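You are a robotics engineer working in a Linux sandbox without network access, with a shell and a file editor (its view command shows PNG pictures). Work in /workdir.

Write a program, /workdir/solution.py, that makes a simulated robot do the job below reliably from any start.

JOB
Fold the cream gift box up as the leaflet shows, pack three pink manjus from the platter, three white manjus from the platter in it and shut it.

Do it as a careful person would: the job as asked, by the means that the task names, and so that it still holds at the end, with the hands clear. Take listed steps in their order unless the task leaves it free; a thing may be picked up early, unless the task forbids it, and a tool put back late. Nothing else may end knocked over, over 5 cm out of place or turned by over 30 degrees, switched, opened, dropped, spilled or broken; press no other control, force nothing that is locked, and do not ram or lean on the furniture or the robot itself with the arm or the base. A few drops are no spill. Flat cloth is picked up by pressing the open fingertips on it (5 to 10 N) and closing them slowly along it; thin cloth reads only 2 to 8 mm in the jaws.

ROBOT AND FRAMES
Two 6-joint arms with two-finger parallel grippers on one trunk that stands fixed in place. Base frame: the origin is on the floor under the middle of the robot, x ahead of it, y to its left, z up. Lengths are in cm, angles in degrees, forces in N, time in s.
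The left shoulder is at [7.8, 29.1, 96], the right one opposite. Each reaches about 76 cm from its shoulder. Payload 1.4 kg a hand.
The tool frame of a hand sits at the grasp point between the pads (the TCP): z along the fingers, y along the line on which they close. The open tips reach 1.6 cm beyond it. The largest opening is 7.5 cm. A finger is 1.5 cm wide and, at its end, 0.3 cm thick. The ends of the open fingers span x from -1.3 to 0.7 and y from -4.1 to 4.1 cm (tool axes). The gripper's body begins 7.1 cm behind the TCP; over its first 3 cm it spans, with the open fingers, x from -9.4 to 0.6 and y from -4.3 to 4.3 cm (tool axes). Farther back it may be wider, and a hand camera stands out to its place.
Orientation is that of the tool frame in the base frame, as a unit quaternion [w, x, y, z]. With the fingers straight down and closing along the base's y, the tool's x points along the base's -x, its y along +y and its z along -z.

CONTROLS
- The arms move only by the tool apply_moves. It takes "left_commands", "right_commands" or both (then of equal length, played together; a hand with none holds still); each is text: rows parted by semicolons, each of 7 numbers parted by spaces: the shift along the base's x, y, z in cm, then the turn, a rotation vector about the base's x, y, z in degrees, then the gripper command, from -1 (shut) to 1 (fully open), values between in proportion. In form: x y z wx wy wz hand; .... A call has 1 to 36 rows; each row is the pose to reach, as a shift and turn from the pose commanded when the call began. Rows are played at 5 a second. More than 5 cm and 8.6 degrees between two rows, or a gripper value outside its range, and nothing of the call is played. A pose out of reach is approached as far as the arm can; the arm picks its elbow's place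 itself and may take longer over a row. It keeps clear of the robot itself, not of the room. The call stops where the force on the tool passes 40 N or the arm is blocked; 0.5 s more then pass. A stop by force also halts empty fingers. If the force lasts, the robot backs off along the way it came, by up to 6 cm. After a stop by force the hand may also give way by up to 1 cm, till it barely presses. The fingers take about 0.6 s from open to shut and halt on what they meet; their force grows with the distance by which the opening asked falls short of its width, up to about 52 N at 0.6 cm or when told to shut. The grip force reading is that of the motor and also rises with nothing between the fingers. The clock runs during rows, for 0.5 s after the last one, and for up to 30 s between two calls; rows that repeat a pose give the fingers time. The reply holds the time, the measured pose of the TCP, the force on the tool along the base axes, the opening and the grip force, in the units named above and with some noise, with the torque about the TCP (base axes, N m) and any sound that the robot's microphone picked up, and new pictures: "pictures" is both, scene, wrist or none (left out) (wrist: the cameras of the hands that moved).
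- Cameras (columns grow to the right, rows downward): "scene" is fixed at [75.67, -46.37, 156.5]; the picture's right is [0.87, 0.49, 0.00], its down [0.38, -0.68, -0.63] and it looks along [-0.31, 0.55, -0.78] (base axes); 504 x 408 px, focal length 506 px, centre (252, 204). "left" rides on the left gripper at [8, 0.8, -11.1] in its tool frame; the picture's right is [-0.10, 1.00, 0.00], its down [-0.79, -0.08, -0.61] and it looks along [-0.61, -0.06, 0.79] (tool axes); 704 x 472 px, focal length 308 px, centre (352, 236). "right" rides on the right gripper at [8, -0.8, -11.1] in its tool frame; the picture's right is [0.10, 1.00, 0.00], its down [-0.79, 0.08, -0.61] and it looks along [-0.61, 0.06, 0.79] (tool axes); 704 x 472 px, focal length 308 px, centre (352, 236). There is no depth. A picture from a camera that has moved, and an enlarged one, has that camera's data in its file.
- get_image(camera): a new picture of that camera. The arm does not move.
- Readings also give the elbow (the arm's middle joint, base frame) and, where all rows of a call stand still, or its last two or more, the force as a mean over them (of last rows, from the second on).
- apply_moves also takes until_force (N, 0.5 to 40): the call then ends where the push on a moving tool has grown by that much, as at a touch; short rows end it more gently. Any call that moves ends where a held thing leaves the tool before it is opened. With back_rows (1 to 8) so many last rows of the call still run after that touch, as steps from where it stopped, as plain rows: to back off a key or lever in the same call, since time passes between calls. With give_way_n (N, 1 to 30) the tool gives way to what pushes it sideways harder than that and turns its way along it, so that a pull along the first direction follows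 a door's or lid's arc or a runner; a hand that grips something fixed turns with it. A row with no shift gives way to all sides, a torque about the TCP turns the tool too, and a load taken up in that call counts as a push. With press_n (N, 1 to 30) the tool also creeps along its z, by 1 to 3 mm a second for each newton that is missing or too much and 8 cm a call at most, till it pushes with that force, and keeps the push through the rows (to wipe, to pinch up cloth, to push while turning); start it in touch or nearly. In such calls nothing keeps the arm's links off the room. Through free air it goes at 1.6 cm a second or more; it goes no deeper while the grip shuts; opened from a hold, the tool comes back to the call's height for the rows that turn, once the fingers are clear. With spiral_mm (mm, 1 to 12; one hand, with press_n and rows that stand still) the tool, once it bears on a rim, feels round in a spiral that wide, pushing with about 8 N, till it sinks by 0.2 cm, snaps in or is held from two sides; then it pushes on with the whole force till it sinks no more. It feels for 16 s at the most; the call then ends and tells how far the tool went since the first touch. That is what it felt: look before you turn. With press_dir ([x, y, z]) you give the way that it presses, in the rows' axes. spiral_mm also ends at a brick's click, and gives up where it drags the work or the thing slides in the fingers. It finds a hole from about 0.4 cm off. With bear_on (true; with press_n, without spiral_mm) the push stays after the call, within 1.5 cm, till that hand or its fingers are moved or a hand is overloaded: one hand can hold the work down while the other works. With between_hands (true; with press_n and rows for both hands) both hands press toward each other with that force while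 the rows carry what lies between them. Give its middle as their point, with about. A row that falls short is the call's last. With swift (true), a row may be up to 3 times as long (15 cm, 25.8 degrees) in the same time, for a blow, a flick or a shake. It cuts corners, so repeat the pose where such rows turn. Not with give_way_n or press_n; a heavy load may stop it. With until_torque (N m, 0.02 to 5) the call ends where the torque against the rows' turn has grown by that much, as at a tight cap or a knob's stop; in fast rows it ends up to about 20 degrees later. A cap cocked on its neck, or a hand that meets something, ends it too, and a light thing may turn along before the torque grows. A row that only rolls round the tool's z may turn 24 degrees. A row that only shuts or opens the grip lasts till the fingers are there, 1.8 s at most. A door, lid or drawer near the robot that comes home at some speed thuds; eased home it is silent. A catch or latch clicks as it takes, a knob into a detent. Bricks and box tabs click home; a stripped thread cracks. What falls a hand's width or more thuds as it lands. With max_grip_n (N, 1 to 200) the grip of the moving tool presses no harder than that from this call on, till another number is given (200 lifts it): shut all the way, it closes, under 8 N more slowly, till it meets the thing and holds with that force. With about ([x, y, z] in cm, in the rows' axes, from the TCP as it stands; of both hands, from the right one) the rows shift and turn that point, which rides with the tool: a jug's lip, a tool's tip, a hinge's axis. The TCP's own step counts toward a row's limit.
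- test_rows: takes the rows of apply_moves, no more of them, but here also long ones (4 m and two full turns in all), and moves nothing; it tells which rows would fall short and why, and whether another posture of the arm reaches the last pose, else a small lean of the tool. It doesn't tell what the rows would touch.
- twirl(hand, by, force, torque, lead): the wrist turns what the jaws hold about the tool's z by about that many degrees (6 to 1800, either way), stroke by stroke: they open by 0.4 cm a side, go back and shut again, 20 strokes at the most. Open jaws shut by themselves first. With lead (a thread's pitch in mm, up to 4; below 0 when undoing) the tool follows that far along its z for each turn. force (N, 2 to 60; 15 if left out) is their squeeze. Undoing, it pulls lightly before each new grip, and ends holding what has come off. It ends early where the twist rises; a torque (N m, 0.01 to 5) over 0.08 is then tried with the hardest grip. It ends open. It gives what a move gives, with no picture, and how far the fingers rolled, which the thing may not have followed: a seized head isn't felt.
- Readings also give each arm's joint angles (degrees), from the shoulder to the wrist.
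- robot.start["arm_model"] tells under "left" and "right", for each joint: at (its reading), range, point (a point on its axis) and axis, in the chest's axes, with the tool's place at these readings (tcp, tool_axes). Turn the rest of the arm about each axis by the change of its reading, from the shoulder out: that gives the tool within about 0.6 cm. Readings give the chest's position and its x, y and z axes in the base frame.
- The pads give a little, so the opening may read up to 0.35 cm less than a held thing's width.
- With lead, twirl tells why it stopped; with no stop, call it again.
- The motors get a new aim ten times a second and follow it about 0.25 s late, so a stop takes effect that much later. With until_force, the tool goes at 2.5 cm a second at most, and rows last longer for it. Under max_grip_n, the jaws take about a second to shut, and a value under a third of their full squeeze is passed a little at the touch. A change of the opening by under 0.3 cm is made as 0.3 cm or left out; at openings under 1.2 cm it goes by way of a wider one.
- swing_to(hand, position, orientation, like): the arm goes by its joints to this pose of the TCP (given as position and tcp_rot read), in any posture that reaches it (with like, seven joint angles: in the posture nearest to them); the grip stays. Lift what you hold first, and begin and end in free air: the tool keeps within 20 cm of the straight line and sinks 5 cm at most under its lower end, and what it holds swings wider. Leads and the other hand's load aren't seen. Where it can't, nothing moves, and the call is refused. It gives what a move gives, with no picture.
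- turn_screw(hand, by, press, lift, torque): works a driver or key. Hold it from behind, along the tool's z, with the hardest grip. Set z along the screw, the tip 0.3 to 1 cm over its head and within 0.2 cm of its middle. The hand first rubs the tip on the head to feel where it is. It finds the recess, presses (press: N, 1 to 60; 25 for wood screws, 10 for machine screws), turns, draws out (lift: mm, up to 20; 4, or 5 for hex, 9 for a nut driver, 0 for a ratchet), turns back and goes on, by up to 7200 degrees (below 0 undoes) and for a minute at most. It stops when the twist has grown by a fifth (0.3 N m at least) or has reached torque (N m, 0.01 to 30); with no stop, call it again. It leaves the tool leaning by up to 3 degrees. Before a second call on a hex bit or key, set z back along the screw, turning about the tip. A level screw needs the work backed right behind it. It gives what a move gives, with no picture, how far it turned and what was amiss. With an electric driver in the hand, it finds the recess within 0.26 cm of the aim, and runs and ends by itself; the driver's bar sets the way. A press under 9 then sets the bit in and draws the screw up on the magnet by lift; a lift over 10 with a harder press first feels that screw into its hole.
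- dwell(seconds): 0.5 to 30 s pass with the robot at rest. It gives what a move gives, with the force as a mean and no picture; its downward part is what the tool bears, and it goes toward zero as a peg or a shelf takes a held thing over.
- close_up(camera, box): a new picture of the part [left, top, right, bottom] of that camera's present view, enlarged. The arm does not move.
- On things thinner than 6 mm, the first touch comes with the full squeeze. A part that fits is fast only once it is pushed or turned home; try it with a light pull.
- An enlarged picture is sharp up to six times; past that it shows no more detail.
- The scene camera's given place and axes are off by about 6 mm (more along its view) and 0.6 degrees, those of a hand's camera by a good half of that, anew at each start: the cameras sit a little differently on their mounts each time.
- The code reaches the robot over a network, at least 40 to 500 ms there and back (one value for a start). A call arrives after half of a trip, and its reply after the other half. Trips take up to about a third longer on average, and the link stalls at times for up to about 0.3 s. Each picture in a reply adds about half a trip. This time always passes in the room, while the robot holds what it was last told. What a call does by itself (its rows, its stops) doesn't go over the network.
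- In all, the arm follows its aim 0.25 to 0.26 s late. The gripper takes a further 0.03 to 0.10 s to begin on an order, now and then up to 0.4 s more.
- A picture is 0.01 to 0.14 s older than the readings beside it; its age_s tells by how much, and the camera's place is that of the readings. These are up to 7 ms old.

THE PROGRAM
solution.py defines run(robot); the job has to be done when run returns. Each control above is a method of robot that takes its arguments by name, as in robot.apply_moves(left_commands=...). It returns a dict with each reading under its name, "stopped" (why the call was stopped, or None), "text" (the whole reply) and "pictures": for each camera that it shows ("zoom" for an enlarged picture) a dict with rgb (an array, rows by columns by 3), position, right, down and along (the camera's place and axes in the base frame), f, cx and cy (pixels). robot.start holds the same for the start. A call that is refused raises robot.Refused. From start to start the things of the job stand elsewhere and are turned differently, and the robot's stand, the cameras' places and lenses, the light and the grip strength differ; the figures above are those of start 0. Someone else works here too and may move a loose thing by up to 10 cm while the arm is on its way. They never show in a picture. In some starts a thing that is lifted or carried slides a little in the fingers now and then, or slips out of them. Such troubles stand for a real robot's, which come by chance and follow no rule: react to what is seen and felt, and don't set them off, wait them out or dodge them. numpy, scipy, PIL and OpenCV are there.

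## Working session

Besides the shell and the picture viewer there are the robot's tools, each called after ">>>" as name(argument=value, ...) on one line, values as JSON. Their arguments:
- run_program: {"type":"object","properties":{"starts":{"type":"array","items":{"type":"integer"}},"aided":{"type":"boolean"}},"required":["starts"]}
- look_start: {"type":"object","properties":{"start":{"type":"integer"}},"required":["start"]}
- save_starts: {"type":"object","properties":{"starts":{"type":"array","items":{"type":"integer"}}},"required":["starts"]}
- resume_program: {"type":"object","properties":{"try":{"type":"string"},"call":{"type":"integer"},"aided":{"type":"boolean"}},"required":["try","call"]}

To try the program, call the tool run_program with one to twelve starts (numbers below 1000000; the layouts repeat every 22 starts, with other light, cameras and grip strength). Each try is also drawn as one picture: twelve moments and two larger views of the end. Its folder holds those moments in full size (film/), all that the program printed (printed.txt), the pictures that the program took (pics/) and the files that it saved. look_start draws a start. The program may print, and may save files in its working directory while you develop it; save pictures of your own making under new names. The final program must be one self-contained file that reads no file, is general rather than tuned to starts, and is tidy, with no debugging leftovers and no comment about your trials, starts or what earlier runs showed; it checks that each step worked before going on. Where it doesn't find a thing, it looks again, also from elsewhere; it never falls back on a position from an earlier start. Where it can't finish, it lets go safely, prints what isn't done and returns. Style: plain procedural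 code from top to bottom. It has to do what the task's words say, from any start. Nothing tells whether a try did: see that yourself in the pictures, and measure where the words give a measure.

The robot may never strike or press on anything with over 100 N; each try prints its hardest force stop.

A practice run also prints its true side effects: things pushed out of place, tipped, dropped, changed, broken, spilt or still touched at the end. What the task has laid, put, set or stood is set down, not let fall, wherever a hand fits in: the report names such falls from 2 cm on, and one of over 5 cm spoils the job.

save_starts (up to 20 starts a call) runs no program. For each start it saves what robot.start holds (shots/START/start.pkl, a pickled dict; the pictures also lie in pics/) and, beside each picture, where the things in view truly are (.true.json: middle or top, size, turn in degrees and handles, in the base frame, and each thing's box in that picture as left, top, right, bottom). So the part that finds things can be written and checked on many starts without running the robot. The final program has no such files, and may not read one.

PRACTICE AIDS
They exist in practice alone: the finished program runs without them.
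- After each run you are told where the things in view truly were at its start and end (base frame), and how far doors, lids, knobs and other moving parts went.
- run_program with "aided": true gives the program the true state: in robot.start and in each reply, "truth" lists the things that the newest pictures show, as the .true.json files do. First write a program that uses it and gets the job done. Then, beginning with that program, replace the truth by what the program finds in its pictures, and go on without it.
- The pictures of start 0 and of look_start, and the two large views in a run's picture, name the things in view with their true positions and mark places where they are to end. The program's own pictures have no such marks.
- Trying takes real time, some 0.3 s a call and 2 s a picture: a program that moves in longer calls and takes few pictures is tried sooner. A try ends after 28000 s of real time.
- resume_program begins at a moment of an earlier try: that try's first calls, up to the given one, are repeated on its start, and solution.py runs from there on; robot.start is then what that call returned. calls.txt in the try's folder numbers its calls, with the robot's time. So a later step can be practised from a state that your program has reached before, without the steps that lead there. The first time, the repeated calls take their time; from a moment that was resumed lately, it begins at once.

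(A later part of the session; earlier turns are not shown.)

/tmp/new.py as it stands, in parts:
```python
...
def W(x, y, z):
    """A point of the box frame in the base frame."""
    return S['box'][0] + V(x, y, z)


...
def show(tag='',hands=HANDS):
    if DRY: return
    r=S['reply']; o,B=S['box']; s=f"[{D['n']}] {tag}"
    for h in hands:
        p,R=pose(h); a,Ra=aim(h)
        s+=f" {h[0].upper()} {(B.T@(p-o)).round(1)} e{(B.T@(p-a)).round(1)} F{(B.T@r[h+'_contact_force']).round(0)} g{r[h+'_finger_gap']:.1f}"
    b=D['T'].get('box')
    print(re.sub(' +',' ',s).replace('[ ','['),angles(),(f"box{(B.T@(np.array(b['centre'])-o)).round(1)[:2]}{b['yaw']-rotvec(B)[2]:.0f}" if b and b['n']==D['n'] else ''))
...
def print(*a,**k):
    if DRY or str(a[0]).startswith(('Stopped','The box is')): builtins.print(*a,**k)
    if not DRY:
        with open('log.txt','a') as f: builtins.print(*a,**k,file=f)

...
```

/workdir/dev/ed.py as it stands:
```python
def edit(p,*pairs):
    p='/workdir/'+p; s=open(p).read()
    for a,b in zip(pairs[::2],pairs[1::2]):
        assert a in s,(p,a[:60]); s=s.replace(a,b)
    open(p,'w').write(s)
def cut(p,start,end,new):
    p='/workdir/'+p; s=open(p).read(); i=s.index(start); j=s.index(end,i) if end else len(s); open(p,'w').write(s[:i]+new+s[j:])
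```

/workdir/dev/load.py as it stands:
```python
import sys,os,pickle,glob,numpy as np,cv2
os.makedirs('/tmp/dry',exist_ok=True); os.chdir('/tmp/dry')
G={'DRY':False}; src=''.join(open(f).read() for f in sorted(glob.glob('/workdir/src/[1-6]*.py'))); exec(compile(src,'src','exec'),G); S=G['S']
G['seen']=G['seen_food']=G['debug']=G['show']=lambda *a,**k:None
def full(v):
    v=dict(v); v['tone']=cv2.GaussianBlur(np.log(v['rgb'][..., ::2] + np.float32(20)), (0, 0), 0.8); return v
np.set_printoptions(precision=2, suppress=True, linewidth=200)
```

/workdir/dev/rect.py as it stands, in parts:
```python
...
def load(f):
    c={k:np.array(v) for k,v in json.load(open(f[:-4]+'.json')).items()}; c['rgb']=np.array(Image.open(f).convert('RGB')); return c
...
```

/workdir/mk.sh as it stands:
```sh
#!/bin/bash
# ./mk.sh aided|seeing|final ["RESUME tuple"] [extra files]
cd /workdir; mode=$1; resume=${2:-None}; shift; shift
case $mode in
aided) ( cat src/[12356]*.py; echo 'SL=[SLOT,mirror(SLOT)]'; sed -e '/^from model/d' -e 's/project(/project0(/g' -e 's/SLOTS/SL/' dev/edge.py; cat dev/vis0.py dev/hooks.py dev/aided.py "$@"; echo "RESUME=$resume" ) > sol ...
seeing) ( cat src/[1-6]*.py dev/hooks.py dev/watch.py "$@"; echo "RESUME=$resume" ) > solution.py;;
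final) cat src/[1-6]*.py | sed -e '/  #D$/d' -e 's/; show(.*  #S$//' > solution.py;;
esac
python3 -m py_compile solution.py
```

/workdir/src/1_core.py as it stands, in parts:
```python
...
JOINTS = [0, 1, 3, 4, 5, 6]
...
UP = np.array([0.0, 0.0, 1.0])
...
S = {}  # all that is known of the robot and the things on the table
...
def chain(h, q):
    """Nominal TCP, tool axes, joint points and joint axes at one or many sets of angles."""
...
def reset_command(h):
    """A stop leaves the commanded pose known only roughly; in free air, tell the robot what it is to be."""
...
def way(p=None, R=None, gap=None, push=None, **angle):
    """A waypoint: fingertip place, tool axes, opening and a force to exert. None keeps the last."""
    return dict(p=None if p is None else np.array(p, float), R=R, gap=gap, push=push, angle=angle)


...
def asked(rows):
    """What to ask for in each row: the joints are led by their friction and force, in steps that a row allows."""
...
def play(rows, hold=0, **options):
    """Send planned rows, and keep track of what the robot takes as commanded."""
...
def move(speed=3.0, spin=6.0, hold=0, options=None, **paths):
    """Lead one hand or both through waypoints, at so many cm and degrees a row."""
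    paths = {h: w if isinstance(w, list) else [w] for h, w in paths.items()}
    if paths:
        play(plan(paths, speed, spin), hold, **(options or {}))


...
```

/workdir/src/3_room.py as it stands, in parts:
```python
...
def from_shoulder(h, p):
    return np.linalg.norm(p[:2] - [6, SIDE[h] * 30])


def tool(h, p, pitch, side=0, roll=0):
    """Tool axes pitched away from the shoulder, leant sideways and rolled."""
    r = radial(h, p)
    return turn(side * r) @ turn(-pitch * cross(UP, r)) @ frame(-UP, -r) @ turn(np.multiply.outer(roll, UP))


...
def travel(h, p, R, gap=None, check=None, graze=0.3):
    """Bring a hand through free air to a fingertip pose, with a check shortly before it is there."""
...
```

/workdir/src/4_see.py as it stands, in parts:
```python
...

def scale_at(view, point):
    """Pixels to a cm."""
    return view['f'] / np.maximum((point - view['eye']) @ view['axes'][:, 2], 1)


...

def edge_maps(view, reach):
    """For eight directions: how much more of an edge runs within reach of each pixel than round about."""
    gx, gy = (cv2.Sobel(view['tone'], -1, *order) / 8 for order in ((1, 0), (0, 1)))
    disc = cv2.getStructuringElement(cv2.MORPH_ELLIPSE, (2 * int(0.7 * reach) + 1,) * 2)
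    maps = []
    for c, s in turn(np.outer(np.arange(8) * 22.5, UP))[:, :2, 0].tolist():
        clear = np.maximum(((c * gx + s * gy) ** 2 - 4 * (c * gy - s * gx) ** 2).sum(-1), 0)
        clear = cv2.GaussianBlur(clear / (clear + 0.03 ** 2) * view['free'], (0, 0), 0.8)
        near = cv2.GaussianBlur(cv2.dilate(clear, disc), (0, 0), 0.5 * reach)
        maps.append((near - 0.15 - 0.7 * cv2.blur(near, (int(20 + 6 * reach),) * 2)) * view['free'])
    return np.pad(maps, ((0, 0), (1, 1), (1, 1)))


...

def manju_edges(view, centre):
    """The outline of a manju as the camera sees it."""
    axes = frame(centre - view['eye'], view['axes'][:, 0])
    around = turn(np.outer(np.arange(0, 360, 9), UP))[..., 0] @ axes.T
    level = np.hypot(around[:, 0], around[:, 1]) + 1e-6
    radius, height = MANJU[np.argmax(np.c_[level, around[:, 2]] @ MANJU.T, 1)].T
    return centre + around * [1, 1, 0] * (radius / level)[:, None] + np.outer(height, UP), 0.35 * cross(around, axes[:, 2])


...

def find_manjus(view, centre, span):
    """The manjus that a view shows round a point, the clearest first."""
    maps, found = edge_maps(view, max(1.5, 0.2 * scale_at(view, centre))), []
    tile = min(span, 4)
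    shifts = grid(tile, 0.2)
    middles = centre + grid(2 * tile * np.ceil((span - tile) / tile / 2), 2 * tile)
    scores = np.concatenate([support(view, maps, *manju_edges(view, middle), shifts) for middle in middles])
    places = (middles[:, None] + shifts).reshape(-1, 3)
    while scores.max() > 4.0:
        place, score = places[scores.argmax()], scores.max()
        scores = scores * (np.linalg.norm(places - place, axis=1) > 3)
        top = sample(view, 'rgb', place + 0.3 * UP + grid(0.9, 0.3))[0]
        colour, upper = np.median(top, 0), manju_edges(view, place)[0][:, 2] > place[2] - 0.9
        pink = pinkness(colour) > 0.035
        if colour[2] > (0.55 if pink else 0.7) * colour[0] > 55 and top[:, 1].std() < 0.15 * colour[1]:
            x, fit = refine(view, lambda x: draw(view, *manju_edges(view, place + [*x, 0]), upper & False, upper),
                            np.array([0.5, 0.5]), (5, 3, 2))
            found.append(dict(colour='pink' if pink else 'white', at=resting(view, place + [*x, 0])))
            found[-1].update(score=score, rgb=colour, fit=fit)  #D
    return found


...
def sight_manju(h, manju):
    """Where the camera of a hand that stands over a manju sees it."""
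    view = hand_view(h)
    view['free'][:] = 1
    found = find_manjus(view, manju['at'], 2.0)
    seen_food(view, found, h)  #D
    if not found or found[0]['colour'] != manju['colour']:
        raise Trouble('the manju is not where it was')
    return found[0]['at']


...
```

View /tmp/a.png

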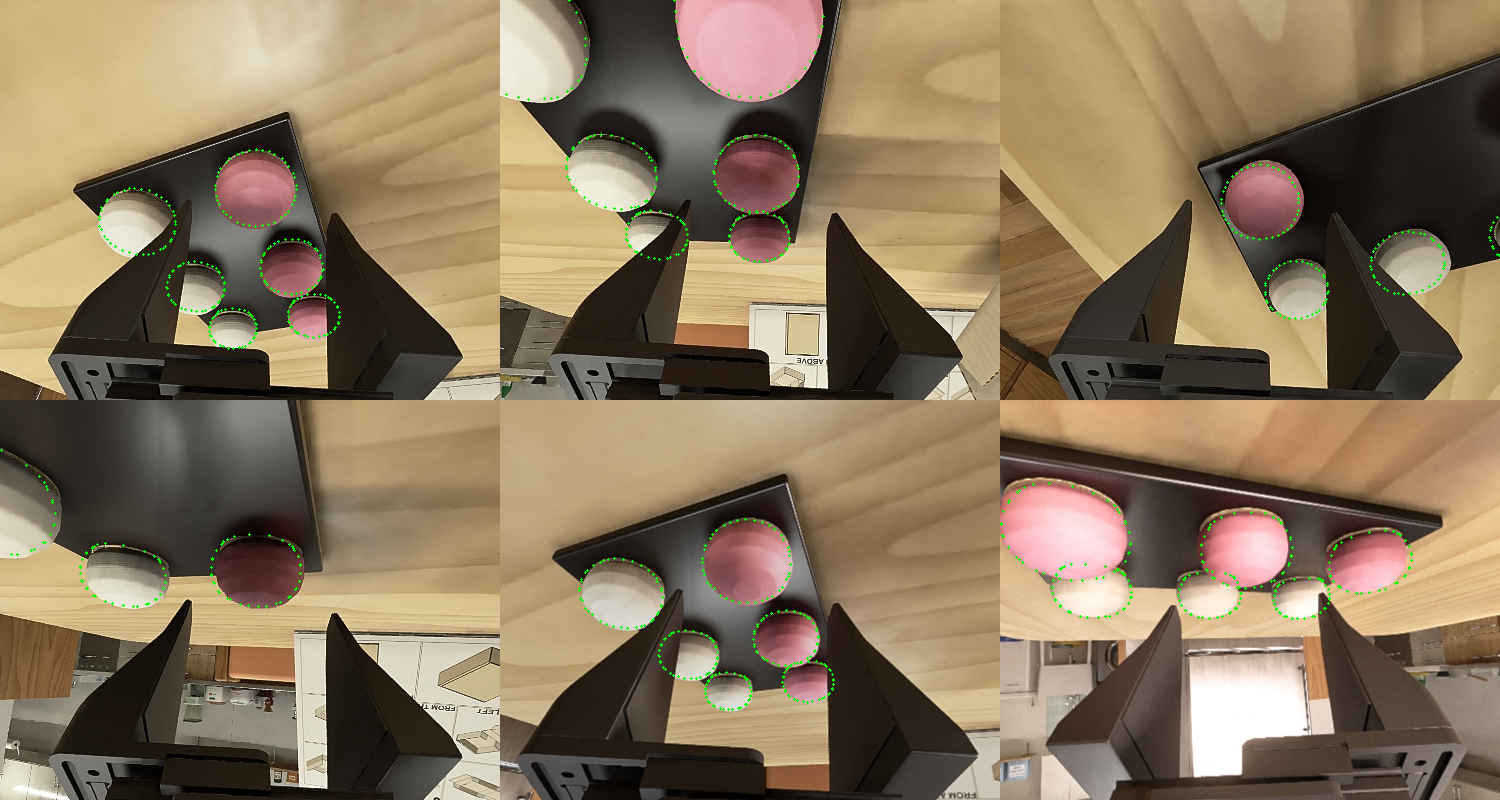

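```bash
cd /workdir; cat > /tmp/t.py <<'EOF'
exec(open('/workdir/dev/load.py').read())
g=G
for f in sorted(glob.glob('/workdir/runs/0[78][50]_*/f_*.pkl')):
    d=pickle.load(open(f,'rb'))
    if not d['h']: continue
    S.update(d['S']); v=full(d['view'])
    tip=v['eye']+13*v['axes']@[0,-0.1,1]
    m=min(S['manjus'],key=lambda m:np.linalg.norm(g['project'](v,m['at'])-[352,190]))
    maps=g['edge_maps'](v,max(1.5,0.2*g['scale_at'](v,m['at']))); sh=g['grid'](2,0.2)
    sc=g['support'](v,maps,*g['manju_edges'](v,m['at']),sh); p=m['at']+sh[sc.argmax()]
    top=g['sample'](v,'rgb',p+0.3*g['UP']+g['grid'](0.9,0.3))[0]; c=np.median(top,0)
    far=sc[np.linalg.norm(sh-sh[sc.argmax()],axis=1)>1.2].max()
    print(f[15:-4].replace('start',''),d['h'][0],m['colour'][0],'P' if m['packed'] else ' ',f"s{sc.max():.1f} far{far:.1f} d{np.linalg.norm(p-m['at']):.1f} c{c.astype(int)} pk{g['pinkness'](c):.2f} sd{top[:,1].std()/c[1]:.2f} psd{g['pinkness'](top).std():.3f}")
EOF
python3 /tmp/t.py
```

```text
75_0/f_362 r p   s6.2 far1.5 d0.3 c[186 128 139] pk0.14 sd0.14 psd0.012
75_0/f_373 r p P s3.2 far0.1 d0.4 c[214 155 168] pk0.13 sd0.11 psd0.014
75_0/f_379 l p   s6.8 far0.8 d0.3 c[253 179 192] pk0.13 sd0.06 psd0.020
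75_0/f_390 l p P s6.3 far1.4 d0.2 c[255 224 241] pk0.06 sd0.02 psd0.011
75_0/f_396 r p   s6.2 far3.1 d0.3 c[127  74  74] pk0.17 sd0.12 psd0.014
75_0/f_407 r p P s4.9 far0.2 d0.4 c[192 127 133] pk0.15 sd0.11 psd0.014
75_0/f_413 r w   s5.8 far1.8 d0.2 c[166 151 124] pk-0.03 sd0.18 psd0.005
75_0/f_423 r w   s6.0 far1.3 d0.2 c[183 169 141] pk-0.03 sd0.14 psd0.004
75_0/f_435 r w P s6.4 far1.8 d0.2 c[217 207 186] pk-0.02 sd0.07 psd0.004
75_0/f_441 r w   s5.6 far2.0 d0.2 c[145 133 111] pk-0.02 sd0.18 psd0.005
75_0/f_451 r w   s5.3 far2.5 d0.2 c[144 134 114] pk-0.02 sd0.10 psd0.006
75_0/f_463 r w P s5.8 far2.4 d0.3 c[212 209 189] pk-0.03 sd0.04 psd0.006
75_0/f_469 r w   s5.8 far2.5 d0.3 c[121 110  88] pk-0.03 sd0.09 psd0.006
75_0/f_482 r w P s5.1 far1.5 d0.0 c[205 199 177] pk-0.03 sd0.12 psd0.004
80_16/f_344 r p   s6.0 far0.4 d0.0 c[169 102 107] pk0.18 sd0.22 psd0.019
80_16/f_354 r p   s6.3 far0.6 d0.2 c[165 103 107] pk0.16 sd0.23 psd0.020
80_16/f_373 l p   s6.2 far2.7 d0.4 c[255 195 203] pk0.10 sd0.10 psd0.035
80_16/f_386 l p P s6.5 far2.0 d0.2 c[255 206 217] pk0.08 sd0.07 psd0.025
80_16/f_392 r p   s6.3 far0.6 d0.3 c[179 108 114] pk0.18 sd0.26 psd0.023
80_16/f_402 r p   s6.1 far0.5 d0.2 c[172 105 111] pk0.17 sd0.24 psd0.019
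80_16/f_412 l p   s4.7 far2.5 d0.2 c[246 160 165] pk0.15 sd0.08 psd0.019
80_16/f_424 l p P s6.1 far2.5 d0.3 c[255 213 222] pk0.07 sd0.04 psd0.016
80_16/f_430 r p   s6.2 far0.7 d0.3 c[170 104 108] pk0.17 sd0.28 psd0.025
80_16/f_440 r p   s7.1 far0.3 d0.0 c[205 131 136] pk0.16 sd0.20 psd0.026
80_16/f_450 r p   s7.2 far1.0 d0.0 c[213 143 150] pk0.14 sd0.18 psd0.030
80_16/f_460 r p   s6.1 far0.9 d0.2 c[178 112 114] pk0.16 sd0.25 psd0.021
80_16/f_470 r p   s6.7 far2.4 d0.3 c[157  97 100] pk0.16 sd0.28 psd0.022
80_16/f_480 r p   s6.1 far0.8 d0.2 c[169 105 108] pk0.16 sd0.23 psd0.018
80_16/f_490 r p   s6.3 far1.3 d0.0 c[162  99 104] pk0.17 sd0.23 psd0.017
80_2/f_335 r p   s6.4 far2.2 d0.2 c[180 115 120] pk0.16 sd0.16 psd0.010
80_2/f_345 r p   s6.1 far1.9 d0.2 c[161 101 106] pk0.16 sd0.19 psd0.009
80_2/f_364 r p   s6.5 far3.2 d0.0 c[113  63  65] pk0.19 sd0.13 psd0.020
80_2/f_376 r p P s1.8 far0.1 d0.0 c[204 135 141] pk0.15 sd0.20 psd0.077
80_2/f_382 r p   s6.4 far1.7 d0.3 c[147  91  96] pk0.17 sd0.16 psd0.009
80_2/f_392 r p   s7.1 far0.4 d0.4 c[226 166 173] pk0.11 sd0.08 psd0.015
80_2/f_404 r p P s4.8 far1.2 d0.4 c[208 150 156] pk0.12 sd0.10 psd0.015
80_2/f_410 r p   s6.4 far2.0 d0.2 c[83 42 39] pk0.20 sd0.11 psd0.011
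80_2/f_420 r p   s6.0 far2.2 d0.2 c[87 46 44] pk0.19 sd0.13 psd0.015
80_2/f_430 r p   s6.1 far2.4 d0.2 c[87 46 45] pk0.19 sd0.13 psd0.015
80_2/f_440 r p   s5.9 far2.0 d0.3 c[93 46 41] pk0.20 sd0.21 psd0.014
80_2/f_450 r p   s6.2 far2.3 d0.0 c[75 37 34] pk0.20 sd0.13 psd0.012
80_2/f_460 r p   s6.4 far3.1 d0.2 c[90 45 42] pk0.20 sd0.12 psd0.010
80_2/f_470 r p   s6.2 far2.1 d0.3 c[95 49 46] pk0.20 sd0.11 psd0.010
80_4/f_350 r p   s7.4 far1.2 d0.2 c[216 154 168] pk0.13 sd0.06 psd0.010
80_4/f_360 r p P s4.6 far-0.1 d0.2 c[224 167 178] pk0.11 sd0.08 psd0.013
80_4/f_366 r p   s6.3 far2.4 d0.2 c[148  93  98] pk0.16 sd0.12 psd0.009
80_4/f_378 r p P s1.3 far0.9 d0.2 c[199 131 144] pk0.16 sd0.13 psd0.040
80_4/f_384 l p   s5.4 far1.3 d0.4 c[204 134 143] pk0.15 sd0.10 psd0.006
80_4/f_397 l p P s6.6 far1.2 d0.4 c[238 192 203] pk0.09 sd0.04 psd0.011
80_4/f_403 r w   s5.9 far1.0 d0.2 c[211 207 190] pk-0.02 sd0.08 psd0.004
80_4/f_415 r w P s6.3 far0.0 d0.4 c[224 220 210] pk-0.01 sd0.03 psd0.002
80_4/f_421 l w   s6.5 far1.2 d0.2 c[224 217 196] pk-0.02 sd0.03 psd0.003
80_4/f_452 r w   s5.5 far1.0 d0.2 c[149 140 120] pk-0.03 sd0.18 psd0.004
80_4/f_471 r w   s5.6 far1.1 d0.4 c[111 102  83] pk-0.03 sd0.13 psd0.004
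80_4/f_484 r w P s6.0 far1.6 d0.3 c[232 224 207] pk-0.01 sd0.05 psd0.002
80_4/f_490 r w   s5.1 far0.8 d0.2 c[133 126 108] pk-0.03 sd0.15 psd0.004
80_4/f_500 r w   s6.6 far2.5 d0.0 c[137 129 111] pk-0.02 sd0.20 psd0.003
80_4/f_519 r w   s6.7 far0.5 d0.0 c[180 172 149] pk-0.03 sd0.12 psd0.004
80_4/f_530 r w P s5.5 far1.8 d0.2 c[205 196 175] pk-0.02 sd0.05 psd0.003
```

```bash
cd /workdir; cat > /tmp/e.py <<'EOF'
from ed import *
edit('src/4_see.py', '''def find_manjus(view, centre, span):
    """The manjus that a view shows round a point, the clearest first."""''', '''def find_manjus(view, centre, span, shaded=False):
    """The manjus that a view shows round a point, the clearest first. In a hand's shadow the outline alone counts."""''',
"        if colour[2] > (0.55 if pink else 0.7)", "        if shaded or colour[2] > (0.55 if pink else 0.7)",
"find_manjus(view, manju['at'], 2.0)", "find_manjus(view, manju['at'], 2.0, shaded=True)")
EOF
cd dev; PYTHONPATH=. python3 /tmp/e.py; cat > /tmp/t.py <<'EOF'
exec(open('/workdir/dev/load.py').read())
import re
g=G; out=[]
for f in sorted(glob.glob('/workdir/runs/0[78][50]_*/log.txt')):
    L=open(f).read().split('\n'); st=None
    for i,l in enumerate(L):
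        m=re.match(r'   @ (\d+)',l)
        if m: st=pickle.load(open(f[:-7]+'state_%s.pkl'%m.group(1),'rb'))[0]; S.update(st); att=0
        m=re.match(r' > (fold the .*(side|wing|flap)|lift the front|raise the front) . c.* (.) c\S+ \S+ p\[(.*?)\] z\[(.*?)\] ap',l)
        if m and st:
            h='right' if m.group(3)=='r' else 'left'; p=g['W'](*map(float,m.group(4).split())); z=np.array(m.group(5).split(),float); z=g['V'](*z,-np.sqrt(1-z@z))
            R=g['frame'](z,-g['radial'](h,p)); q=g['rough_posture'](h,p,R)
            if q is None: continue
            F=23 if 'lift' in l else 19+3*any('Trying to '+m.group(1) in x or 'raise a side' in x for x in L[max(0,i-8):i])
            s=g['led'](h,q,-F*g['UP']); a,b=g['chain'](h,q),g['chain'](h,s)
            res='BLOCK'+('+' if 'outside' in L[i+1] else '') if 'blocked' in L[i+1] else 'held' if 'held up' in L[i+1] else ''
            out.append((np.linalg.norm(a[0]-b[0]),f"{f[15:-8]} {m.group(1)[5:]} {h[0]} F{F} lag{np.linalg.norm(a[0]-b[0]):.1f} ang{np.linalg.norm(g['rotvec'](a[1]@b[1].T)):.0f} dq{(s-q).round(0)} pitch{np.degrees(np.arccos(-z[2])):.0f} {res}"))
for _,s in sorted(out)[::-1][:42]: print(s)
print(len(out))
EOF
python3 /tmp/t.py
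```

```text
80_start20 the right wing r F22 lag24.0 ang38 dq[ 0. 11.  6. 20. -5.  1.] pitch44 BLOCK+
80_start7 the right wing r F19 lag21.7 ang35 dq[ 0.  9.  6. 20. -2.  1.] pitch47 BLOCK+
80_start7 the right wing r F19 lag21.0 ang32 dq[ 0.  9.  6. 17. -5.  2.] pitch44 BLOCK+
75_start20 the right side r F22 lag20.9 ang34 dq[ 0. 10.  6. 18. -2.  0.] pitch37 
80_start16 the tuck flap r F19 lag20.8 ang32 dq[ 0.  9.  5. 17. -1.  0.] pitch47 
80_start16 the right wing r F19 lag20.1 ang31 dq[ 0.  9.  5. 16. -3.  1.] pitch45 
80_start2 the right wing r F19 lag19.9 ang31 dq[ 0.  9.  5. 16. -5.  2.] pitch44 
80_start18 the right wing r F19 lag19.8 ang30 dq[ 0.  9.  5. 15. -6.  2.] pitch44 held
75_start0 the right wing r F19 lag19.6 ang30 dq[ 0.  9.  5. 15. -6.  1.] pitch44 
80_start4 the left wing r F19 lag18.7 ang29 dq[ 0.  9.  5. 15. -0.  0.] pitch37 
80_start2 the left wing r F19 lag18.5 ang29 dq[ 0.  9.  5. 15. -1.  0.] pitch37 
80_start2 the tuck flap r F19 lag18.5 ang29 dq[ 0.  9.  5. 15. -1.  0.] pitch37 
75_start0 the left wing r F19 lag18.2 ang28 dq[ 0.  9.  5. 14. -1.  0.] pitch37 
80_start9 the left side r F22 lag18.0 ang28 dq[ 0. 10.  5. 13.  6. -1.] pitch30 
75_start0 the tuck flap r F19 lag18.0 ang28 dq[ 0.  9.  5. 14. -2.  0.] pitch37 
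80_start7 the right side r F19 lag17.4 ang28 dq[ 0.  9.  5. 14. -5.  1.] pitch37 
75_start7 the right side r F19 lag17.3 ang28 dq[ 0.  8.  5. 14. -5.  1.] pitch37 
80_start4 the left side r F22 lag16.2 ang24 dq[ 0. 10.  5.  9. -0. -0.] pitch24 
80_start9 the left side r F19 lag15.7 ang24 dq[ 0.  8.  5. 11.  5. -1.] pitch30 held
80_start7 the left side r F19 lag15.3 ang23 dq[ 0.  9.  5. 10.  0.  0.] pitch24 
75_start7 the left side r F19 lag15.2 ang23 dq[ 0.  9.  5. 10.  0. -0.] pitch24 
80_start4 the left side r F19 lag13.9 ang21 dq[ 0.  8.  4.  8.  0. -0.] pitch24 held
75_start4 the left side r F19 lag13.9 ang21 dq[ 0.  8.  4.  8.  0. -0.] pitch24 
80_start20 the right side r F19 lag13.6 ang22 dq[ 0.  8.  4. 10. -6.  1.] pitch31 
80_start18 the left side r F19 lag12.7 ang19 dq[ 0.  8.  4.  7. -2.  0.] pitch24 
80_start18 the left side r F19 lag12.7 ang19 dq[ 0.  8.  4.  7.  5. -1.] pitch30 
80_start2 the left side r F19 lag12.5 ang19 dq[ 0.  8.  4.  6.  6. -1.] pitch27 
75_start2 the left side r F19 lag12.5 ang19 dq[ 0.  8.  4.  6.  6. -1.] pitch27 
80_start16 the left side r F19 lag12.0 ang18 dq[ 0.  8.  4.  6.  0. -0.] pitch24 
75_start16 the left side r F19 lag11.8 ang18 dq[ 0.  8.  4.  6.  0. -0.] pitch24 
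75_start1 the left side r F19 lag11.4 ang17 dq[ 0.  8.  4.  5. -0.  0.] pitch24 
75_start0 the front l F23 lag8.3 ang15 dq[ 0.  6.  3.  4.  6. -1.] pitch21 
75_start1 the right side l F19 lag8.2 ang16 dq[ 0.  4.  3.  8. -0. -0.] pitch24 
75_start0 the right side l F19 lag8.2 ang16 dq[ 0.  4.  3.  9. -1.  0.] pitch24 
80_start18 the right side l F19 lag7.8 ang15 dq[ 0.  4.  2.  9. -1.  0.] pitch24 
75_start16 the right side l F19 lag7.8 ang16 dq[ 0.  4.  2.  9.  5. -1.] pitch31 
80_start16 the right side l F19 lag7.8 ang16 dq[ 0.  4.  2.  9.  5. -1.] pitch31 
75_start2  the front l F19 lag7.6 ang11 dq[ 0.  6.  2. -8. 11. -3.] pitch33 
80_start3  the front l F19 lag7.6 ang11 dq[ 0.  6.  2. -9. 11. -3.] pitch33 
80_start2  the front l F19 lag7.6 ang11 dq[ 0.  6.  2. -9. 10. -3.] pitch33 
80_start18 the front l F23 lag7.6 ang13 dq[ 0.  6.  3.  3.  7. -1.] pitch21 
75_start2 the front l F23 lag7.6 ang13 dq[ 0.  6.  2. -9. 12. -3.] pitch31 
73
```

```bash
cd /workdir; for k in 2 3 4 7 9 16 18 20; do echo == $k; awk '/^ > /{p=$0} /^Trying|^While|^Looking/{if($0!~/not where it was/ && !($0~/right wing/)){print substr(p,1,120); print "     " substr($0,1,130)}}' runs/080_start$k/log.txt; done; echo; for k in 2 3 4 7 9 16 18 20; do echo -n "$k: "; grep '^ > ' runs/080_start$k/log.txt | sed -E 's/^ > (.*) [lr] c[0-9.-]+ \S+ p.*/\1/; s/ [lr] c[0-9.-]+ .*//; s/fold the //; s/ the / /' | awk '{s=""; for(i=1;i<=NF;i++) s=s substr($i,1,1); printf "%s ", s}'; echo; done
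```

```text
== 2
== 3
 > roll the front r c0.1 rs1.3 p[-4. -9. 5.] z[0. 0.] l c1.6 rbe1.3 p[0. 5. 0.] z[0.2 -0.4] ap3.0
     Trying to lock the front wall: the right hand is held up
 > roll the front r c0.6 rs1.3 p[-4. -9. 5.] z[0. 0.] l c1.7 lbe1.8 p[-0. 5. 0.] z[0.2 -0.4] ap1.9
     Trying to lock the front wall: the right hand is held up
 > roll the front r c0.2 rs1.3 p[-4. -9. 5.] z[0. 0.] l c1.5 lbe1.1 p[0. 4. 0.] z[0.2 -0.5] ap1.3
     Trying to lock the front wall: the right hand is held up
 > roll the front r c0.8 rs1.3 p[-4. -8. 5.] z[-0.1 0. ] l c1.0 lbe1.1 p[-0. 2. 0.] z[0.2 -0.5] ap2.2
     Trying to lock the front wall: the right hand is held up
== 4
 > fold the left side l c0.3 robot2.0 p[-13. 4. 3.] z[0.1 -0. ] r c0.6 robot4.8 p[6. 2. 0.] z[-0.1 0.4] ap2.8
     Trying to raise a side: the left hand is held up
 > pack l c0.5 rs1.0 p[28. 5. 7.] z[0.6 0.1] l c0.6 manjus0.4 p[6. 3. 7.] z[0.6 0.3] 
     Trying to pack a white manju: the left hand cannot reach [59.9 -7.2 76.5]
 > pack l c0.5 rs1.0 p[28. 5. 7.] z[0.6 0.1] l c0.6 manjus0.4 p[6. 3. 7.] z[0.6 0.3] 
     While withdrawing: the left hand cannot reach [57.9 -5.6 81.5]
 > pack l c0.5 rs1.0 p[28. 5. 7.] z[0.6 0.1] l c0.6 manjus0.4 p[6. 3. 7.] z[0.6 0.3] 
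     While withdrawing: the left hand cannot reach [57.9 -5.6 81.5]
 > shut the lid l c0.7 manjus2.7 p[0. 9. 11.] z[0.3 -0.5] r c1.0 robot-0.2 p[-0. -10. 7.] z[-0.2 0.6] ap3.7
     Trying to shut the lid: the left hand cannot reach [48.8 21.5 82.3]
== 7
== 9
 > fold the left side l c0.2 robot2.1 p[-13. 2. 3.] z[0.1 0. ] r c0.9 rs5.5 p[6. 3. 0.] z[-0.3 0.4] ap2.0
     Trying to raise a side: the left hand is held up
 > roll the front r c0.0 wt1.6 p[-4. -16. 8.] z[0. 0.2] l c1.4 rbe1.4 p[-0. 6. 0.] z[0.2 -0.5] ap2.8
     Trying to lock the front wall: the tabs do not click
 > roll the front r c0.0 wt1.6 p[-4. -10. 6.] z[0. 0.] l c0.9 lbe0.7 p[-3. 4. 0.] z[0.1 -0.2] ap0.6
     Trying to lock the front wall: the right hand is held up
 > roll the front r c0.3 wt1.6 p[-4. -14. 7.] z[-0. 0.2] l c1.5 rbe1.5 p[0. 6. 0.] z[0.2 -0.5] ap2.9
     Trying to lock the front wall: the tabs do not click
 > roll the front r c0.1 wt1.6 p[-4. -14. 8.] z[0. 0.2] l c1.8 rbe1.5 p[-0. 6. 0.] z[0.2 -0.5] ap2.9
     Trying to lock the front wall: the tabs do not click
 > roll the front r c0.3 wt1.6 p[-4. -14. 8.] z[-0. 0.2] l c1.0 lbe0.7 p[-3. 4. 0.] z[0.1 -0.2] ap0.5
     Trying to lock the front wall: the tabs do not click
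== 16
== 18
 > fold the tuck flap l c2.0 lf6.4 p[-6. 29. 3.] z[0.2 -0.1] r c2.4 rbe1.1 p[-3. 19. 0.] z[-0.2 0.7] ap1.2
     Trying to fold the tuck flap: the left hand is held up
 > fold the tuck flap l c2.0 lf6.4 p[-6. 29. 3.] z[0.2 -0.1] r c2.6 rbe1.1 p[-3. 19. 0.] z[-0.2 0.7] ap1.2
     Trying to fold the tuck flap: the move ended early: stopped in row 15 (right hand): the arm was blocked; the commanded pose is now
== 20

2: ls mb rs lbe rbe rfe rfe mb lfe lf rf rf mb tf rw lw mb cbw p p mb p p p p p p p p p p 
3: mb ls mb rs lbe rbe rfe rfe mb lfe lf rf rf rf rf rf rf 
4: ls ls mb rs lbe rbe rfe rfe mb lfe lf rf rf mb tf rw lw mb cbw p p p p p mb p mb p p p mb p sl sl 
7: ls mb rs mb lbe rbe rfe rfe mb lfe lfe lf rf rf mb tf rw rw mb rw rw mb rw 
9: ls ls mb rs lbe rbe rfe rfe mb lfe lf rf rf rf mb rf rf rf 
16: ls mb rs lbe rbe rfe rfe mb lfe lf rf rf mb tf rw lw mb cbw p p mb p p p p p p p p p p p 
18: mb mb ls mb rs lbe rbe rfe rfe mb lfe lf mb ls rf rf mb tf tf mb tf rw mb 
20: mb ls mb rs mb lbe rbe rfe rfe mb lfe mb mb mb mb lf rf mb mb rf mb tf rw rw mb rw rw mb rw 
```

```bash
cd /workdir; for k in 3 9; do echo == $k; awk '/roll the front/{f++} f==1' runs/080_start$k/log.txt | grep -v '   @\|food\|off \|reset ' | cut -c1-150 | sed 's/; the commanded.*//' | head -44; done
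```

```text
== 3
 > roll the front r c0.0 wt1.6 p[-4. -16. 8.] z[-0. 0.2] l c1.4 rbe1.7 p[-0. 5. 0.] z[0.2 -0.4] ap3.0
[230] raised R [-3.8 -9.4 7.7] e[0. -0.3 -0.4] F[0. -5. 0.] g4.7 wt=6 fw=65 iw=68 box[0.5 0. ]0
[234] roll 168 R [-3.7 -8. 6. ] e[0.1 -0.2 -0.3] F[-1. 1. 2.] g5.7 wt=9 fw=73 iw=87 box[0.5 0. ]0
[235] roll 187 R [-3.8 -7.2 5.3] e[-0. -0.1 0.3] F[-1. -3. 3.] g5.7 fw=81 iw=90 box[0.5 0. ]0
[238] roll 205 R [-3.8 -6. 4.2] e[0. 0.4 0.1] F[-1. -0. 4.] g4.4 wt=10 fw=88 iw=102 box[0.5 0. ]0
[239] roll 220 R [-3.8 -6.1 3.8] e[-0. 0.1 0.4] F[-0. -4. 4.] g3.4 lfe=90 fw=90 iw=112 box[0.5 0. ]0
[240] close R [-3.8 -6.2 3.5] e[0. 0.2 0.6] F[-1. 1. 15.] g3.0 wt=12 iw=116 ls=83 box[0.5 0. ]0
[241] close R [-3.7 -6.4 3. ] e[0.1 0.2 0.4] F[-1. -2. 16.] g2.8 wt=18 iw=118 ls=84 box[0.5 0. ]0
[242] close R [-3.7 -6.6 2.5] e[0.1 0.1 0.1] F[-0. -1. 18.] g2.4 wt=29 ls=86 box[0.5 0. ]0
[243] pinch R [-3.6 -7.2 2.1] e[0.2 0. -0.2] F[-0. 2. 4.] g0.8 wt=57 iw=122 ls=88 box[0.5 0. ]0
[244] tipped R [-4. -7.3 2.3] e[-0.2 -0. 0. ] F[-3. -3. 3.] g0.9 wt=59 iw=120 box[0.5 0. ]0
   # 245 heard: click, click
   # 245 stopped in row 7 (right hand): the arm was blocked
 = [256] look u21.5 v39.0 -45 q0.81 e[-0. 0.] 0 rfe84 lfe86/90 fw80 wt64/81 iw115
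== 9
 > roll the front r c0.0 wt1.6 p[-4. -16. 8.] z[0. 0.2] l c1.4 rbe1.4 p[-0. 6. 0.] z[0.2 -0.5] ap2.8
[237] raised R [-3.9 -9.4 7.8] e[-0.1 -0.3 -0.3] F[-0. -3. 1.] g4.7 fw=67 wt=5 iw=64 box[0.3 1.2]1
[241] roll 168 R [-3.8 -7.8 5.9] e[-0. -0.1 -0.3] F[-0. -2. 1.] g5.8 fw=74 wt=9 iw=87 box[0.3 1.2]1
[242] roll 187 R [-3.8 -7. 4.9] e[-0. 0.1 -0.1] F[0. -3. 4.] g5.8 fw=81 iw=94 box[0.3 1.2]1
[244] roll 205 R [-3.9 -6.1 4.2] e[-0.1 0.4 0.1] F[-1. -1. 4.] g4.4 fw=86 iw=101 box[0.3 1.2]1
[245] roll 220 R [-3.9 -6.3 3.4] e[-0.1 -0. -0. ] F[-1. -1. 5.] g3.4 lfe=90 fw=89 ls=84 wt=10 iw=117 box[0.3 1.2]1
[246] close R [-4. -6.7 2.9] e[-0.2 -0.3 -0. ] F[-1. -2. 12.] g2.7 wt=15 iw=122 box[0.3 1.2]1
[247] close R [-4.1 -6.7 2.6] e[-0.3 -0.2 0. ] F[-1. 2. 16.] g2.6 ls=85 wt=20 box[0.3 1.2]1
[248] pinch R [-4.1 -7.4 2.7] e[-0.3 -0.2 0.4] F[0. 1. 5.] g0.8 fw=91 ls=87 wt=54 iw=124 box[0.3 1.2]1
[249] tipped R [-4. -7.1 3. ] e[-0.2 0.2 0.7] F[0. 0. 2.] g0.9 wt=57 iw=121 box[0.3 1.2]1
   # 250 stopped in row 8 (right hand): the arm was blocked
[251] relaxed R [-4.2 -6.9 3.5] e[-0.4 0.4 1.2] F[3. 3. 6.] g0.9 wt=60 iw=118 box[0.2 1.4]1
[252] seat R [-3.8 -7.4 -0.1] e[0. -0.1 -2.4] F[-1. 4. 8.] g0.9  box[0.2 1.4]1
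[253] pinch R [-3.8 -7.2 0.2] e[0. 0. -2.1] F[-0. 3. -1.] g0.9  box[0.2 1.4]1
[254] seat R [-3.6 -6.2 2.8] e[0.2 1. 0.5] F[2. 3. -10.] g1.6 wt=55 bw=8 box[0.2 1.4]-0
[255] pinch R [-4.1 -8.3 0.6] e[-0.3 -1. -1.7] F[0. -1. -0.] g0.8 wt=62 bw=1 box[-0.   0.2]-0
[256] seat R [-3.9 -7.4 2.8] e[-0.1 -0.1 0.5] F[2. 0. -8.] g1.3 wt=58 bw=8 box[0.1 0.3]-0
[257] pinch R [-4.1 -8.5 0.8] e[-0.3 -1.2 -1.5] F[0. -1. 0.] g0.8 wt=62 bw=2 box[-0.1 -0. ]-1
[258] seat R [-4. -7.3 3.5] e[-0.2 -0.1 1.2] F[0. -2. -8.] g1.4 wt=55 bw=10 box[-0.1  0.1]-1
[259] pinch R [-4.2 -8.6 0.9] e[-0.4 -1.3 -1.4] F[-1. -2. 2.] g0.8 wt=62 bw=2 box[-0.1 -0.2]-1
[260] seat R [-4.1 -7.7 3.1] e[-0.3 -0.4 0.8] F[1. -2. -8.] g1.2 wt=58 bw=8 box[-0.1 -0.1]-1
Trying to lock the front wall: the tabs do not click
 = [270] look u21.4 v36.1 -46 q0.69 e[ 0.1 -0.1] 1 lfe14/88 fw52 wt48 iw115
 = [272] look u21.4 v36.1 -46 q0.72 e[ 0.1 -0.1] 1 lfe12/88 fw53 wt41 iw116
```

```bash
cd /workdir; cat > dev/x_block.py <<'EOF'

def fold_tray():
    h='right'
    for y,pitch,roll,steps,rate_ in ((19,45,0,[30],2),(19,45,90,[30],2),(19,45,90,[10,14,17,20,23,26,29],2),(0,20,0,[36],2),(0,20,0,[36],1),(0,20,0,[36],6),(0,20,0,[15,22,27,31,35],2),(-9,0,0,[36],2),(-9,0,0,[36],4)):
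        p=W(-4,y,0.3); R=tool(h,p,pitch,0,roll)
        try:
            travel(h,p-2.5*R[:,2],R,0.0)
        except Trouble as t: print(t); continue
        move(speed=0.7,**{h:way(p)})
        q=S['aim'][h].copy(); f0=0; print('--',y,pitch,roll,rate_,round(from_shoulder(h,p)))
        for F in steps:
            fs=np.linspace(f0,F,int(np.ceil((F-f0)/rate_))+1)[1:]
            try:
                rows=[(q,0.0,-f*UP) for f in fs]; cmds=list(asked({h:rows})); play({h:rows}); f0=F
                print('ok',F,'dq',(S['sent'][h]-np.array(S['reply'][h+'_joint angles'])[JOINTS]).round(0),end=' '); show('',[h])
            except Stop as t:
                n=int(re.search(r'row (\d+)',str(t)).group(1)); c=cmds[n-1][h]
                print('row',n,'of',len(cmds),'F',c['push'][2].round(0),'dq',(c['sent']-q).round(0),'lag',np.linalg.norm(c['command'][0]-chain(h,q)[0]).round(1),end=' '); show('',[h]); break
        move(**{h:way(push=np.zeros(3))}); move(**{h:way(p+8*UP,R)}); reset_command(h)
    raise Done()
class Done(Exception): pass
_run=run
def run(robot):
    try: _run(robot)
    except Done: pass
EOF
./mk.sh seeing None dev/x_block.py;  for k in 2 4 7 16 18 20; do echo == $k; awk '/roll the front/{f++} f==1' runs/080_start$k/log.txt | grep 'pinch\|click\|blocked\|seat' | cut -c1-120 | sed 's/; the commanded.*//' | head -6; done
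```

```text
== 2
[236] pinch R [-3.9 -7.2 2.7] e[-0.1 0.1 0.4] F[0. 0. 5.] g0.8 wt=55 iw=124 ls=88 box[0.6 0.7]0
   # 238 heard: click, click
   # 238 stopped in row 8 (right hand): the arm was blocked
== 4
[248] pinch R [-3.8 -7.2 2.5] e[0. 0.1 0.2] F[-0. -1. 7.] g0.8 iw=124 wt=55 ls=87 box[0.1 0.5]0
   # 250 heard: click, click
   # 250 stopped in row 7 (right hand): the arm was blocked
[537] seat R [1.7 -7.8 4.5] e[0.2 -0.4 -0.2] F[2. -6. 15.] g1.8 fw=91 rfe=91 box[0.1 0.3]-0
[571] seat R [0.2 -7.9 4.5] e[0.2 -0.5 -0.3] F[3. -6. 15.] g1.8 fw=90 rfe=91 l=83 lf=93 box[0.1 0.3]0
== 7
[266] pinch R [3.6 -7.2 2.2] e[-0.2 0.1 -0.1] F[-1. 5. 5.] g0.8 wt=56 rs=88 box[1.1 0.9]0
   # 268 heard: click, click
   # 268 stopped in row 7 (right hand): the arm was blocked
   # 314 stopped in row 14 (right hand): the arm was blocked (hand on something outside)
Trying to fold the right wing: the move ended early: stopped in row 14 (right hand): the arm was blocked (hand on someth
   # 328 stopped in row 15 (right hand): the arm was blocked (hand on something outside)
== 16
[234] pinch R [-3.8 -7.1 2.1] e[0. 0.1 -0.2] F[-1. 0. 4.] g0.8 wt=55 iw=124 ls=88 box[0.6 0.3]-1
   # 236 stopped in row 7 (right hand): the arm was blocked
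[238] seat R [-3.3 -7.3 1.8] e[0.5 -0. -0.5] F[1. 1. 2.] g0.9 wt=66 iw=114 box[0.8 0.2]0
[239] pinch R [-3.3 -7.2 1.8] e[0.5 0. -0.5] F[2. 2. 5.] g0.9  box[0.8 0.2]0
   # 241 heard: click, click
   # 241 stopped in row 9 (right hand): the arm was blocked
== 18
[277] pinch R [-3.6 -7.2 2.3] e[0.2 0.1 -0. ] F[-0. -0. 5.] g0.8 iw=123 wt=56 ls=88 box[0.8 0.4]-1
   # 279 heard: click, click
   # 279 stopped in row 8 (right hand): the arm was blocked
   # 322 stopped in row 15 (right hand): the arm was blocked
Trying to fold the tuck flap: the move ended early: stopped in row 15 (right hand): the arm was blocked
== 20
[307] pinch R [-4. -7.1 2.7] e[-0.2 0.2 0.4] F[-1. 1. 8.] g1.1 wt=48 iw=124 ls=87 box[1.1 0.6]0
   # 309 heard: click, click
   # 309 stopped in row 8 (right hand): the arm was blocked
   # 356 stopped in row 12 (right hand): the arm was blocked (hand on something outside)
Trying to fold the right wing: the move ended early: stopped in row 12 (right hand): the arm was blocked (hand on someth
   # 374 stopped in row 15 (right hand): the arm was blocked (hand on something outside)
```

>>> run_program(starts=[7], aided=true)

```text
start 7: the program ran to its end; ended at 125 s after 74 calls; force stops 0; side effects: none; picture: runs/081_start7/film.png
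truly, at the start (base frame, cm): cream gift box middle [33.8, 19.6, 72.1], turned -45.0 degrees; pink manju middle [45.0, -3.0, 74.2], turned -45.0 degrees; cream gift box inside top [33.9, 19.7, 72.3], turned -45.0 degrees; pink manju middle [50.6, 2.5, 74.2], turned -45.0 degrees; pink manju middle [56.1, 8.0, 74.2], turned -45.0 degrees; white manju middle [61.7, 2.3, 74.2], turned -45.0 degrees; white manju middle [56.2, -3.2, 74.2], turned -45.0 degrees; white manju middle [50.7, -8.7, 74.2], turned -45.0 degrees; cream gift box front wall middle [26.5, 12.4, 72.1], turned to -0.0 degrees (shut 90.0, open 0.0); cream gift box wall top middle [24.5, 10.3, 72.1], turned to -0.0 degrees (shut 90.0, open 0.0); cream gift box inner wall middle [22.5, 8.3, 72.1], turned to -0.0 degrees (shut 90.0, open 0.0); cream gift box right front ear middle [35.5, 3.4, 72.1], turned to -0.0 degrees (shut 90.0, open 0.0); cream gift box right side middle [42.7, 10.6, 72.1], turned to 0.0 degrees (shut 90.0, open 0.0); cream gift box left front ear middle [17.5, 21.3, 72.1], turned to -0.0 degrees (shut 90.0, open 0.0); cream gift box left side middle [24.8, 28.6, 72.1], turned to 0.0 degrees (shut 90.0, open 0.0); cream gift box back wall middle [41.0, 26.8, 72.1], turned to -0.0 degrees (shut 90.0, open 0.0)
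truly, at the end (base frame, cm): cream gift box middle [33.7, 19.6, 72.2], turned -45.0 degrees; pink manju middle [45.0, -3.0, 74.2], turned -45.0 degrees; cream gift box inside top [33.8, 19.7, 72.3], turned -45.0 degrees; pink manju middle [50.6, 2.5, 74.2], turned -45.0 degrees; pink manju middle [56.1, 8.0, 74.2], turned -45.0 degrees; white manju middle [61.7, 2.3, 74.2], turned -45.0 degrees; white manju middle [56.2, -3.2, 74.2], turned -45.0 degrees; white manju middle [50.7, -8.7, 74.2], turned -45.0 degrees; cream gift box left side middle [24.7, 28.6, 72.2], turned to 0.0 degrees (shut 90.0, open 0.0); cream gift box front wall middle [26.4, 12.4, 72.2], turned to 0.2 degrees (shut 90.0, open 0.0); cream gift box back wall middle [40.9, 26.8, 72.2], turned to -0.0 degrees (shut 90.0, open 0.0); cream gift box wall top middle [24.4, 10.3, 72.2], turned to 0.0 degrees (shut 90.0, open 0.0); cream gift box left front ear middle [17.4, 21.4, 72.2], turned to 0.1 degrees (shut 90.0, open 0.0); cream gift box left back ear middle [31.9, 35.8, 72.2], turned to 0.0 degrees (shut 90.0, open 0.0); cream gift box inner wall middle [22.4, 8.3, 72.2], turned to 0.0 degrees (shut 90.0, open 0.0); cream gift box right side middle [42.7, 10.6, 72.2], turned to 0.0 degrees (shut 90.0, open 0.0)
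truly, parts that move: cream gift box front wall turns from 90 (shut) to 0 (open) degrees: -0 at the start, -0 to 0.2 on the way, 0.2 at the end; cream gift box wall top turns from 90 (shut) to 0 (open) degrees: -0 at the start, -0 to -0 on the way, 0 at the end; cream gift box inner wall turns from 90 (shut) to 0 (open) degrees: -0 at the start, -0 to -0 on the way, 0 at the end; cream gift box right front ear turns from 90 (shut) to 0 (open) degrees: -0 at the start, -0 to -0 on the way, -0 at the end; cream gift box right side turns from 90 (shut) to 0 (open) degrees: 0 at the start, 0 to 0 on the way, 0 at the end; cream gift box left front ear turns from 90 (shut) to 0 (open) degrees: -0 at the start, -0 to 0.1 on the way, 0.1 at the end; cream gift box left side turns from 90 (shut) to 0 (open) degrees: 0 at the start, 0 to 0 on the way, 0 at the end; cream gift box back wall turns from 90 (shut) to 0 (open) degrees: -0 at the start, -0 to -0 on the way, -0 at the end
```

```bash
cd /workdir; grep -v '   @\|food\|off \|reset ' runs/081_start7/log.txt | sed 's/; the commanded.*//; s/box\[.*//' | cut -c1-170
```

```text
   calibrated 0.8 0.96 [0.99 1.   0.94 0.99 0.99 0.94 0.96 0.9  0.97 0.95]
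 = [45] look u8.9 v36.9 -45 q0.96 e[0. 0.] 0
the right hand cannot reach [42.2 34.5 74.1]
the right hand cannot reach [42.2 34.5 74.1]
the right hand cannot reach [42.2 34.5 74.1]
-- 0 20 0 2 58
   # 49 stopped in row 18 (right hand): the arm was blocked (hand on something outside)
row 18 of 18 F -36.0 dq [ 0. 17.  8. 16. -1. -0.] lag 25.7 [49] R [-4.9 0.5 0.5] e[0. 0. 0.] F[3. -5. 2.] g0.0  
-- 0 20 0 1 58
   # 55 stopped in row 36 (right hand): the arm was blocked (hand on something outside)
row 36 of 36 F -36.0 dq [ 0. 17.  8. 16.  0.  0.] lag 25.7 [55] R [-4.6 0.6 0.3] e[0. 0. 0.] F[3. -5. 2.] g0.0  
-- 0 20 0 6 58
   # 61 stopped in row 6 (right hand): the arm was blocked (hand on something outside)
row 6 of 6 F -36.0 dq [ 0. 17.  8. 16. -0.  0.] lag 25.7 [61] R [-4.9 0.7 0.4] e[0. 0. 0.] F[2. -4. 3.] g0.0  
-- 0 20 0 2 58
ok 15 dq [-0.  7.  4.  6.  0.  0.] [67] R [-4.3 -0.5 -0.2] e[-0.3 -0.5 -0.5] F[-0. 1. 16.] g0.0  
ok 22 dq [-0. 10.  5.  9.  0.  0.] [68] R [-4.4 -0.8 -0.5] e[-0.4 -0.8 -0.8] F[-1. -1. 23.] g0.0  
ok 27 dq [-0. 12.  4. 13.  1.  0.] [69] R [-4.4 -1.2 -1.2] e[-0.4 -1.2 -1.5] F[-2. 4. 27.] g0.0  
ok 31 dq [-0. 13.  7. 13.  1.  0.] [70] R [-4.6 -1.3 -1.4] e[-0.6 -1.3 -1.7] F[-2. 5. 31.] g0.0  
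   # 71 stopped in row 2 (right hand): the arm was blocked (hand on something outside)
row 2 of 2 F -35.0 dq [ 0. 16.  8. 15.  0.  0.] lag 25.0 [71] R [-4.8 0.6 0.6] e[0. 0. 0.] F[3. -5. 2.] g0.0  
the right hand cannot reach [23.2 16.3 74.8]
the right hand cannot reach [23.2 16.3 74.8]
```

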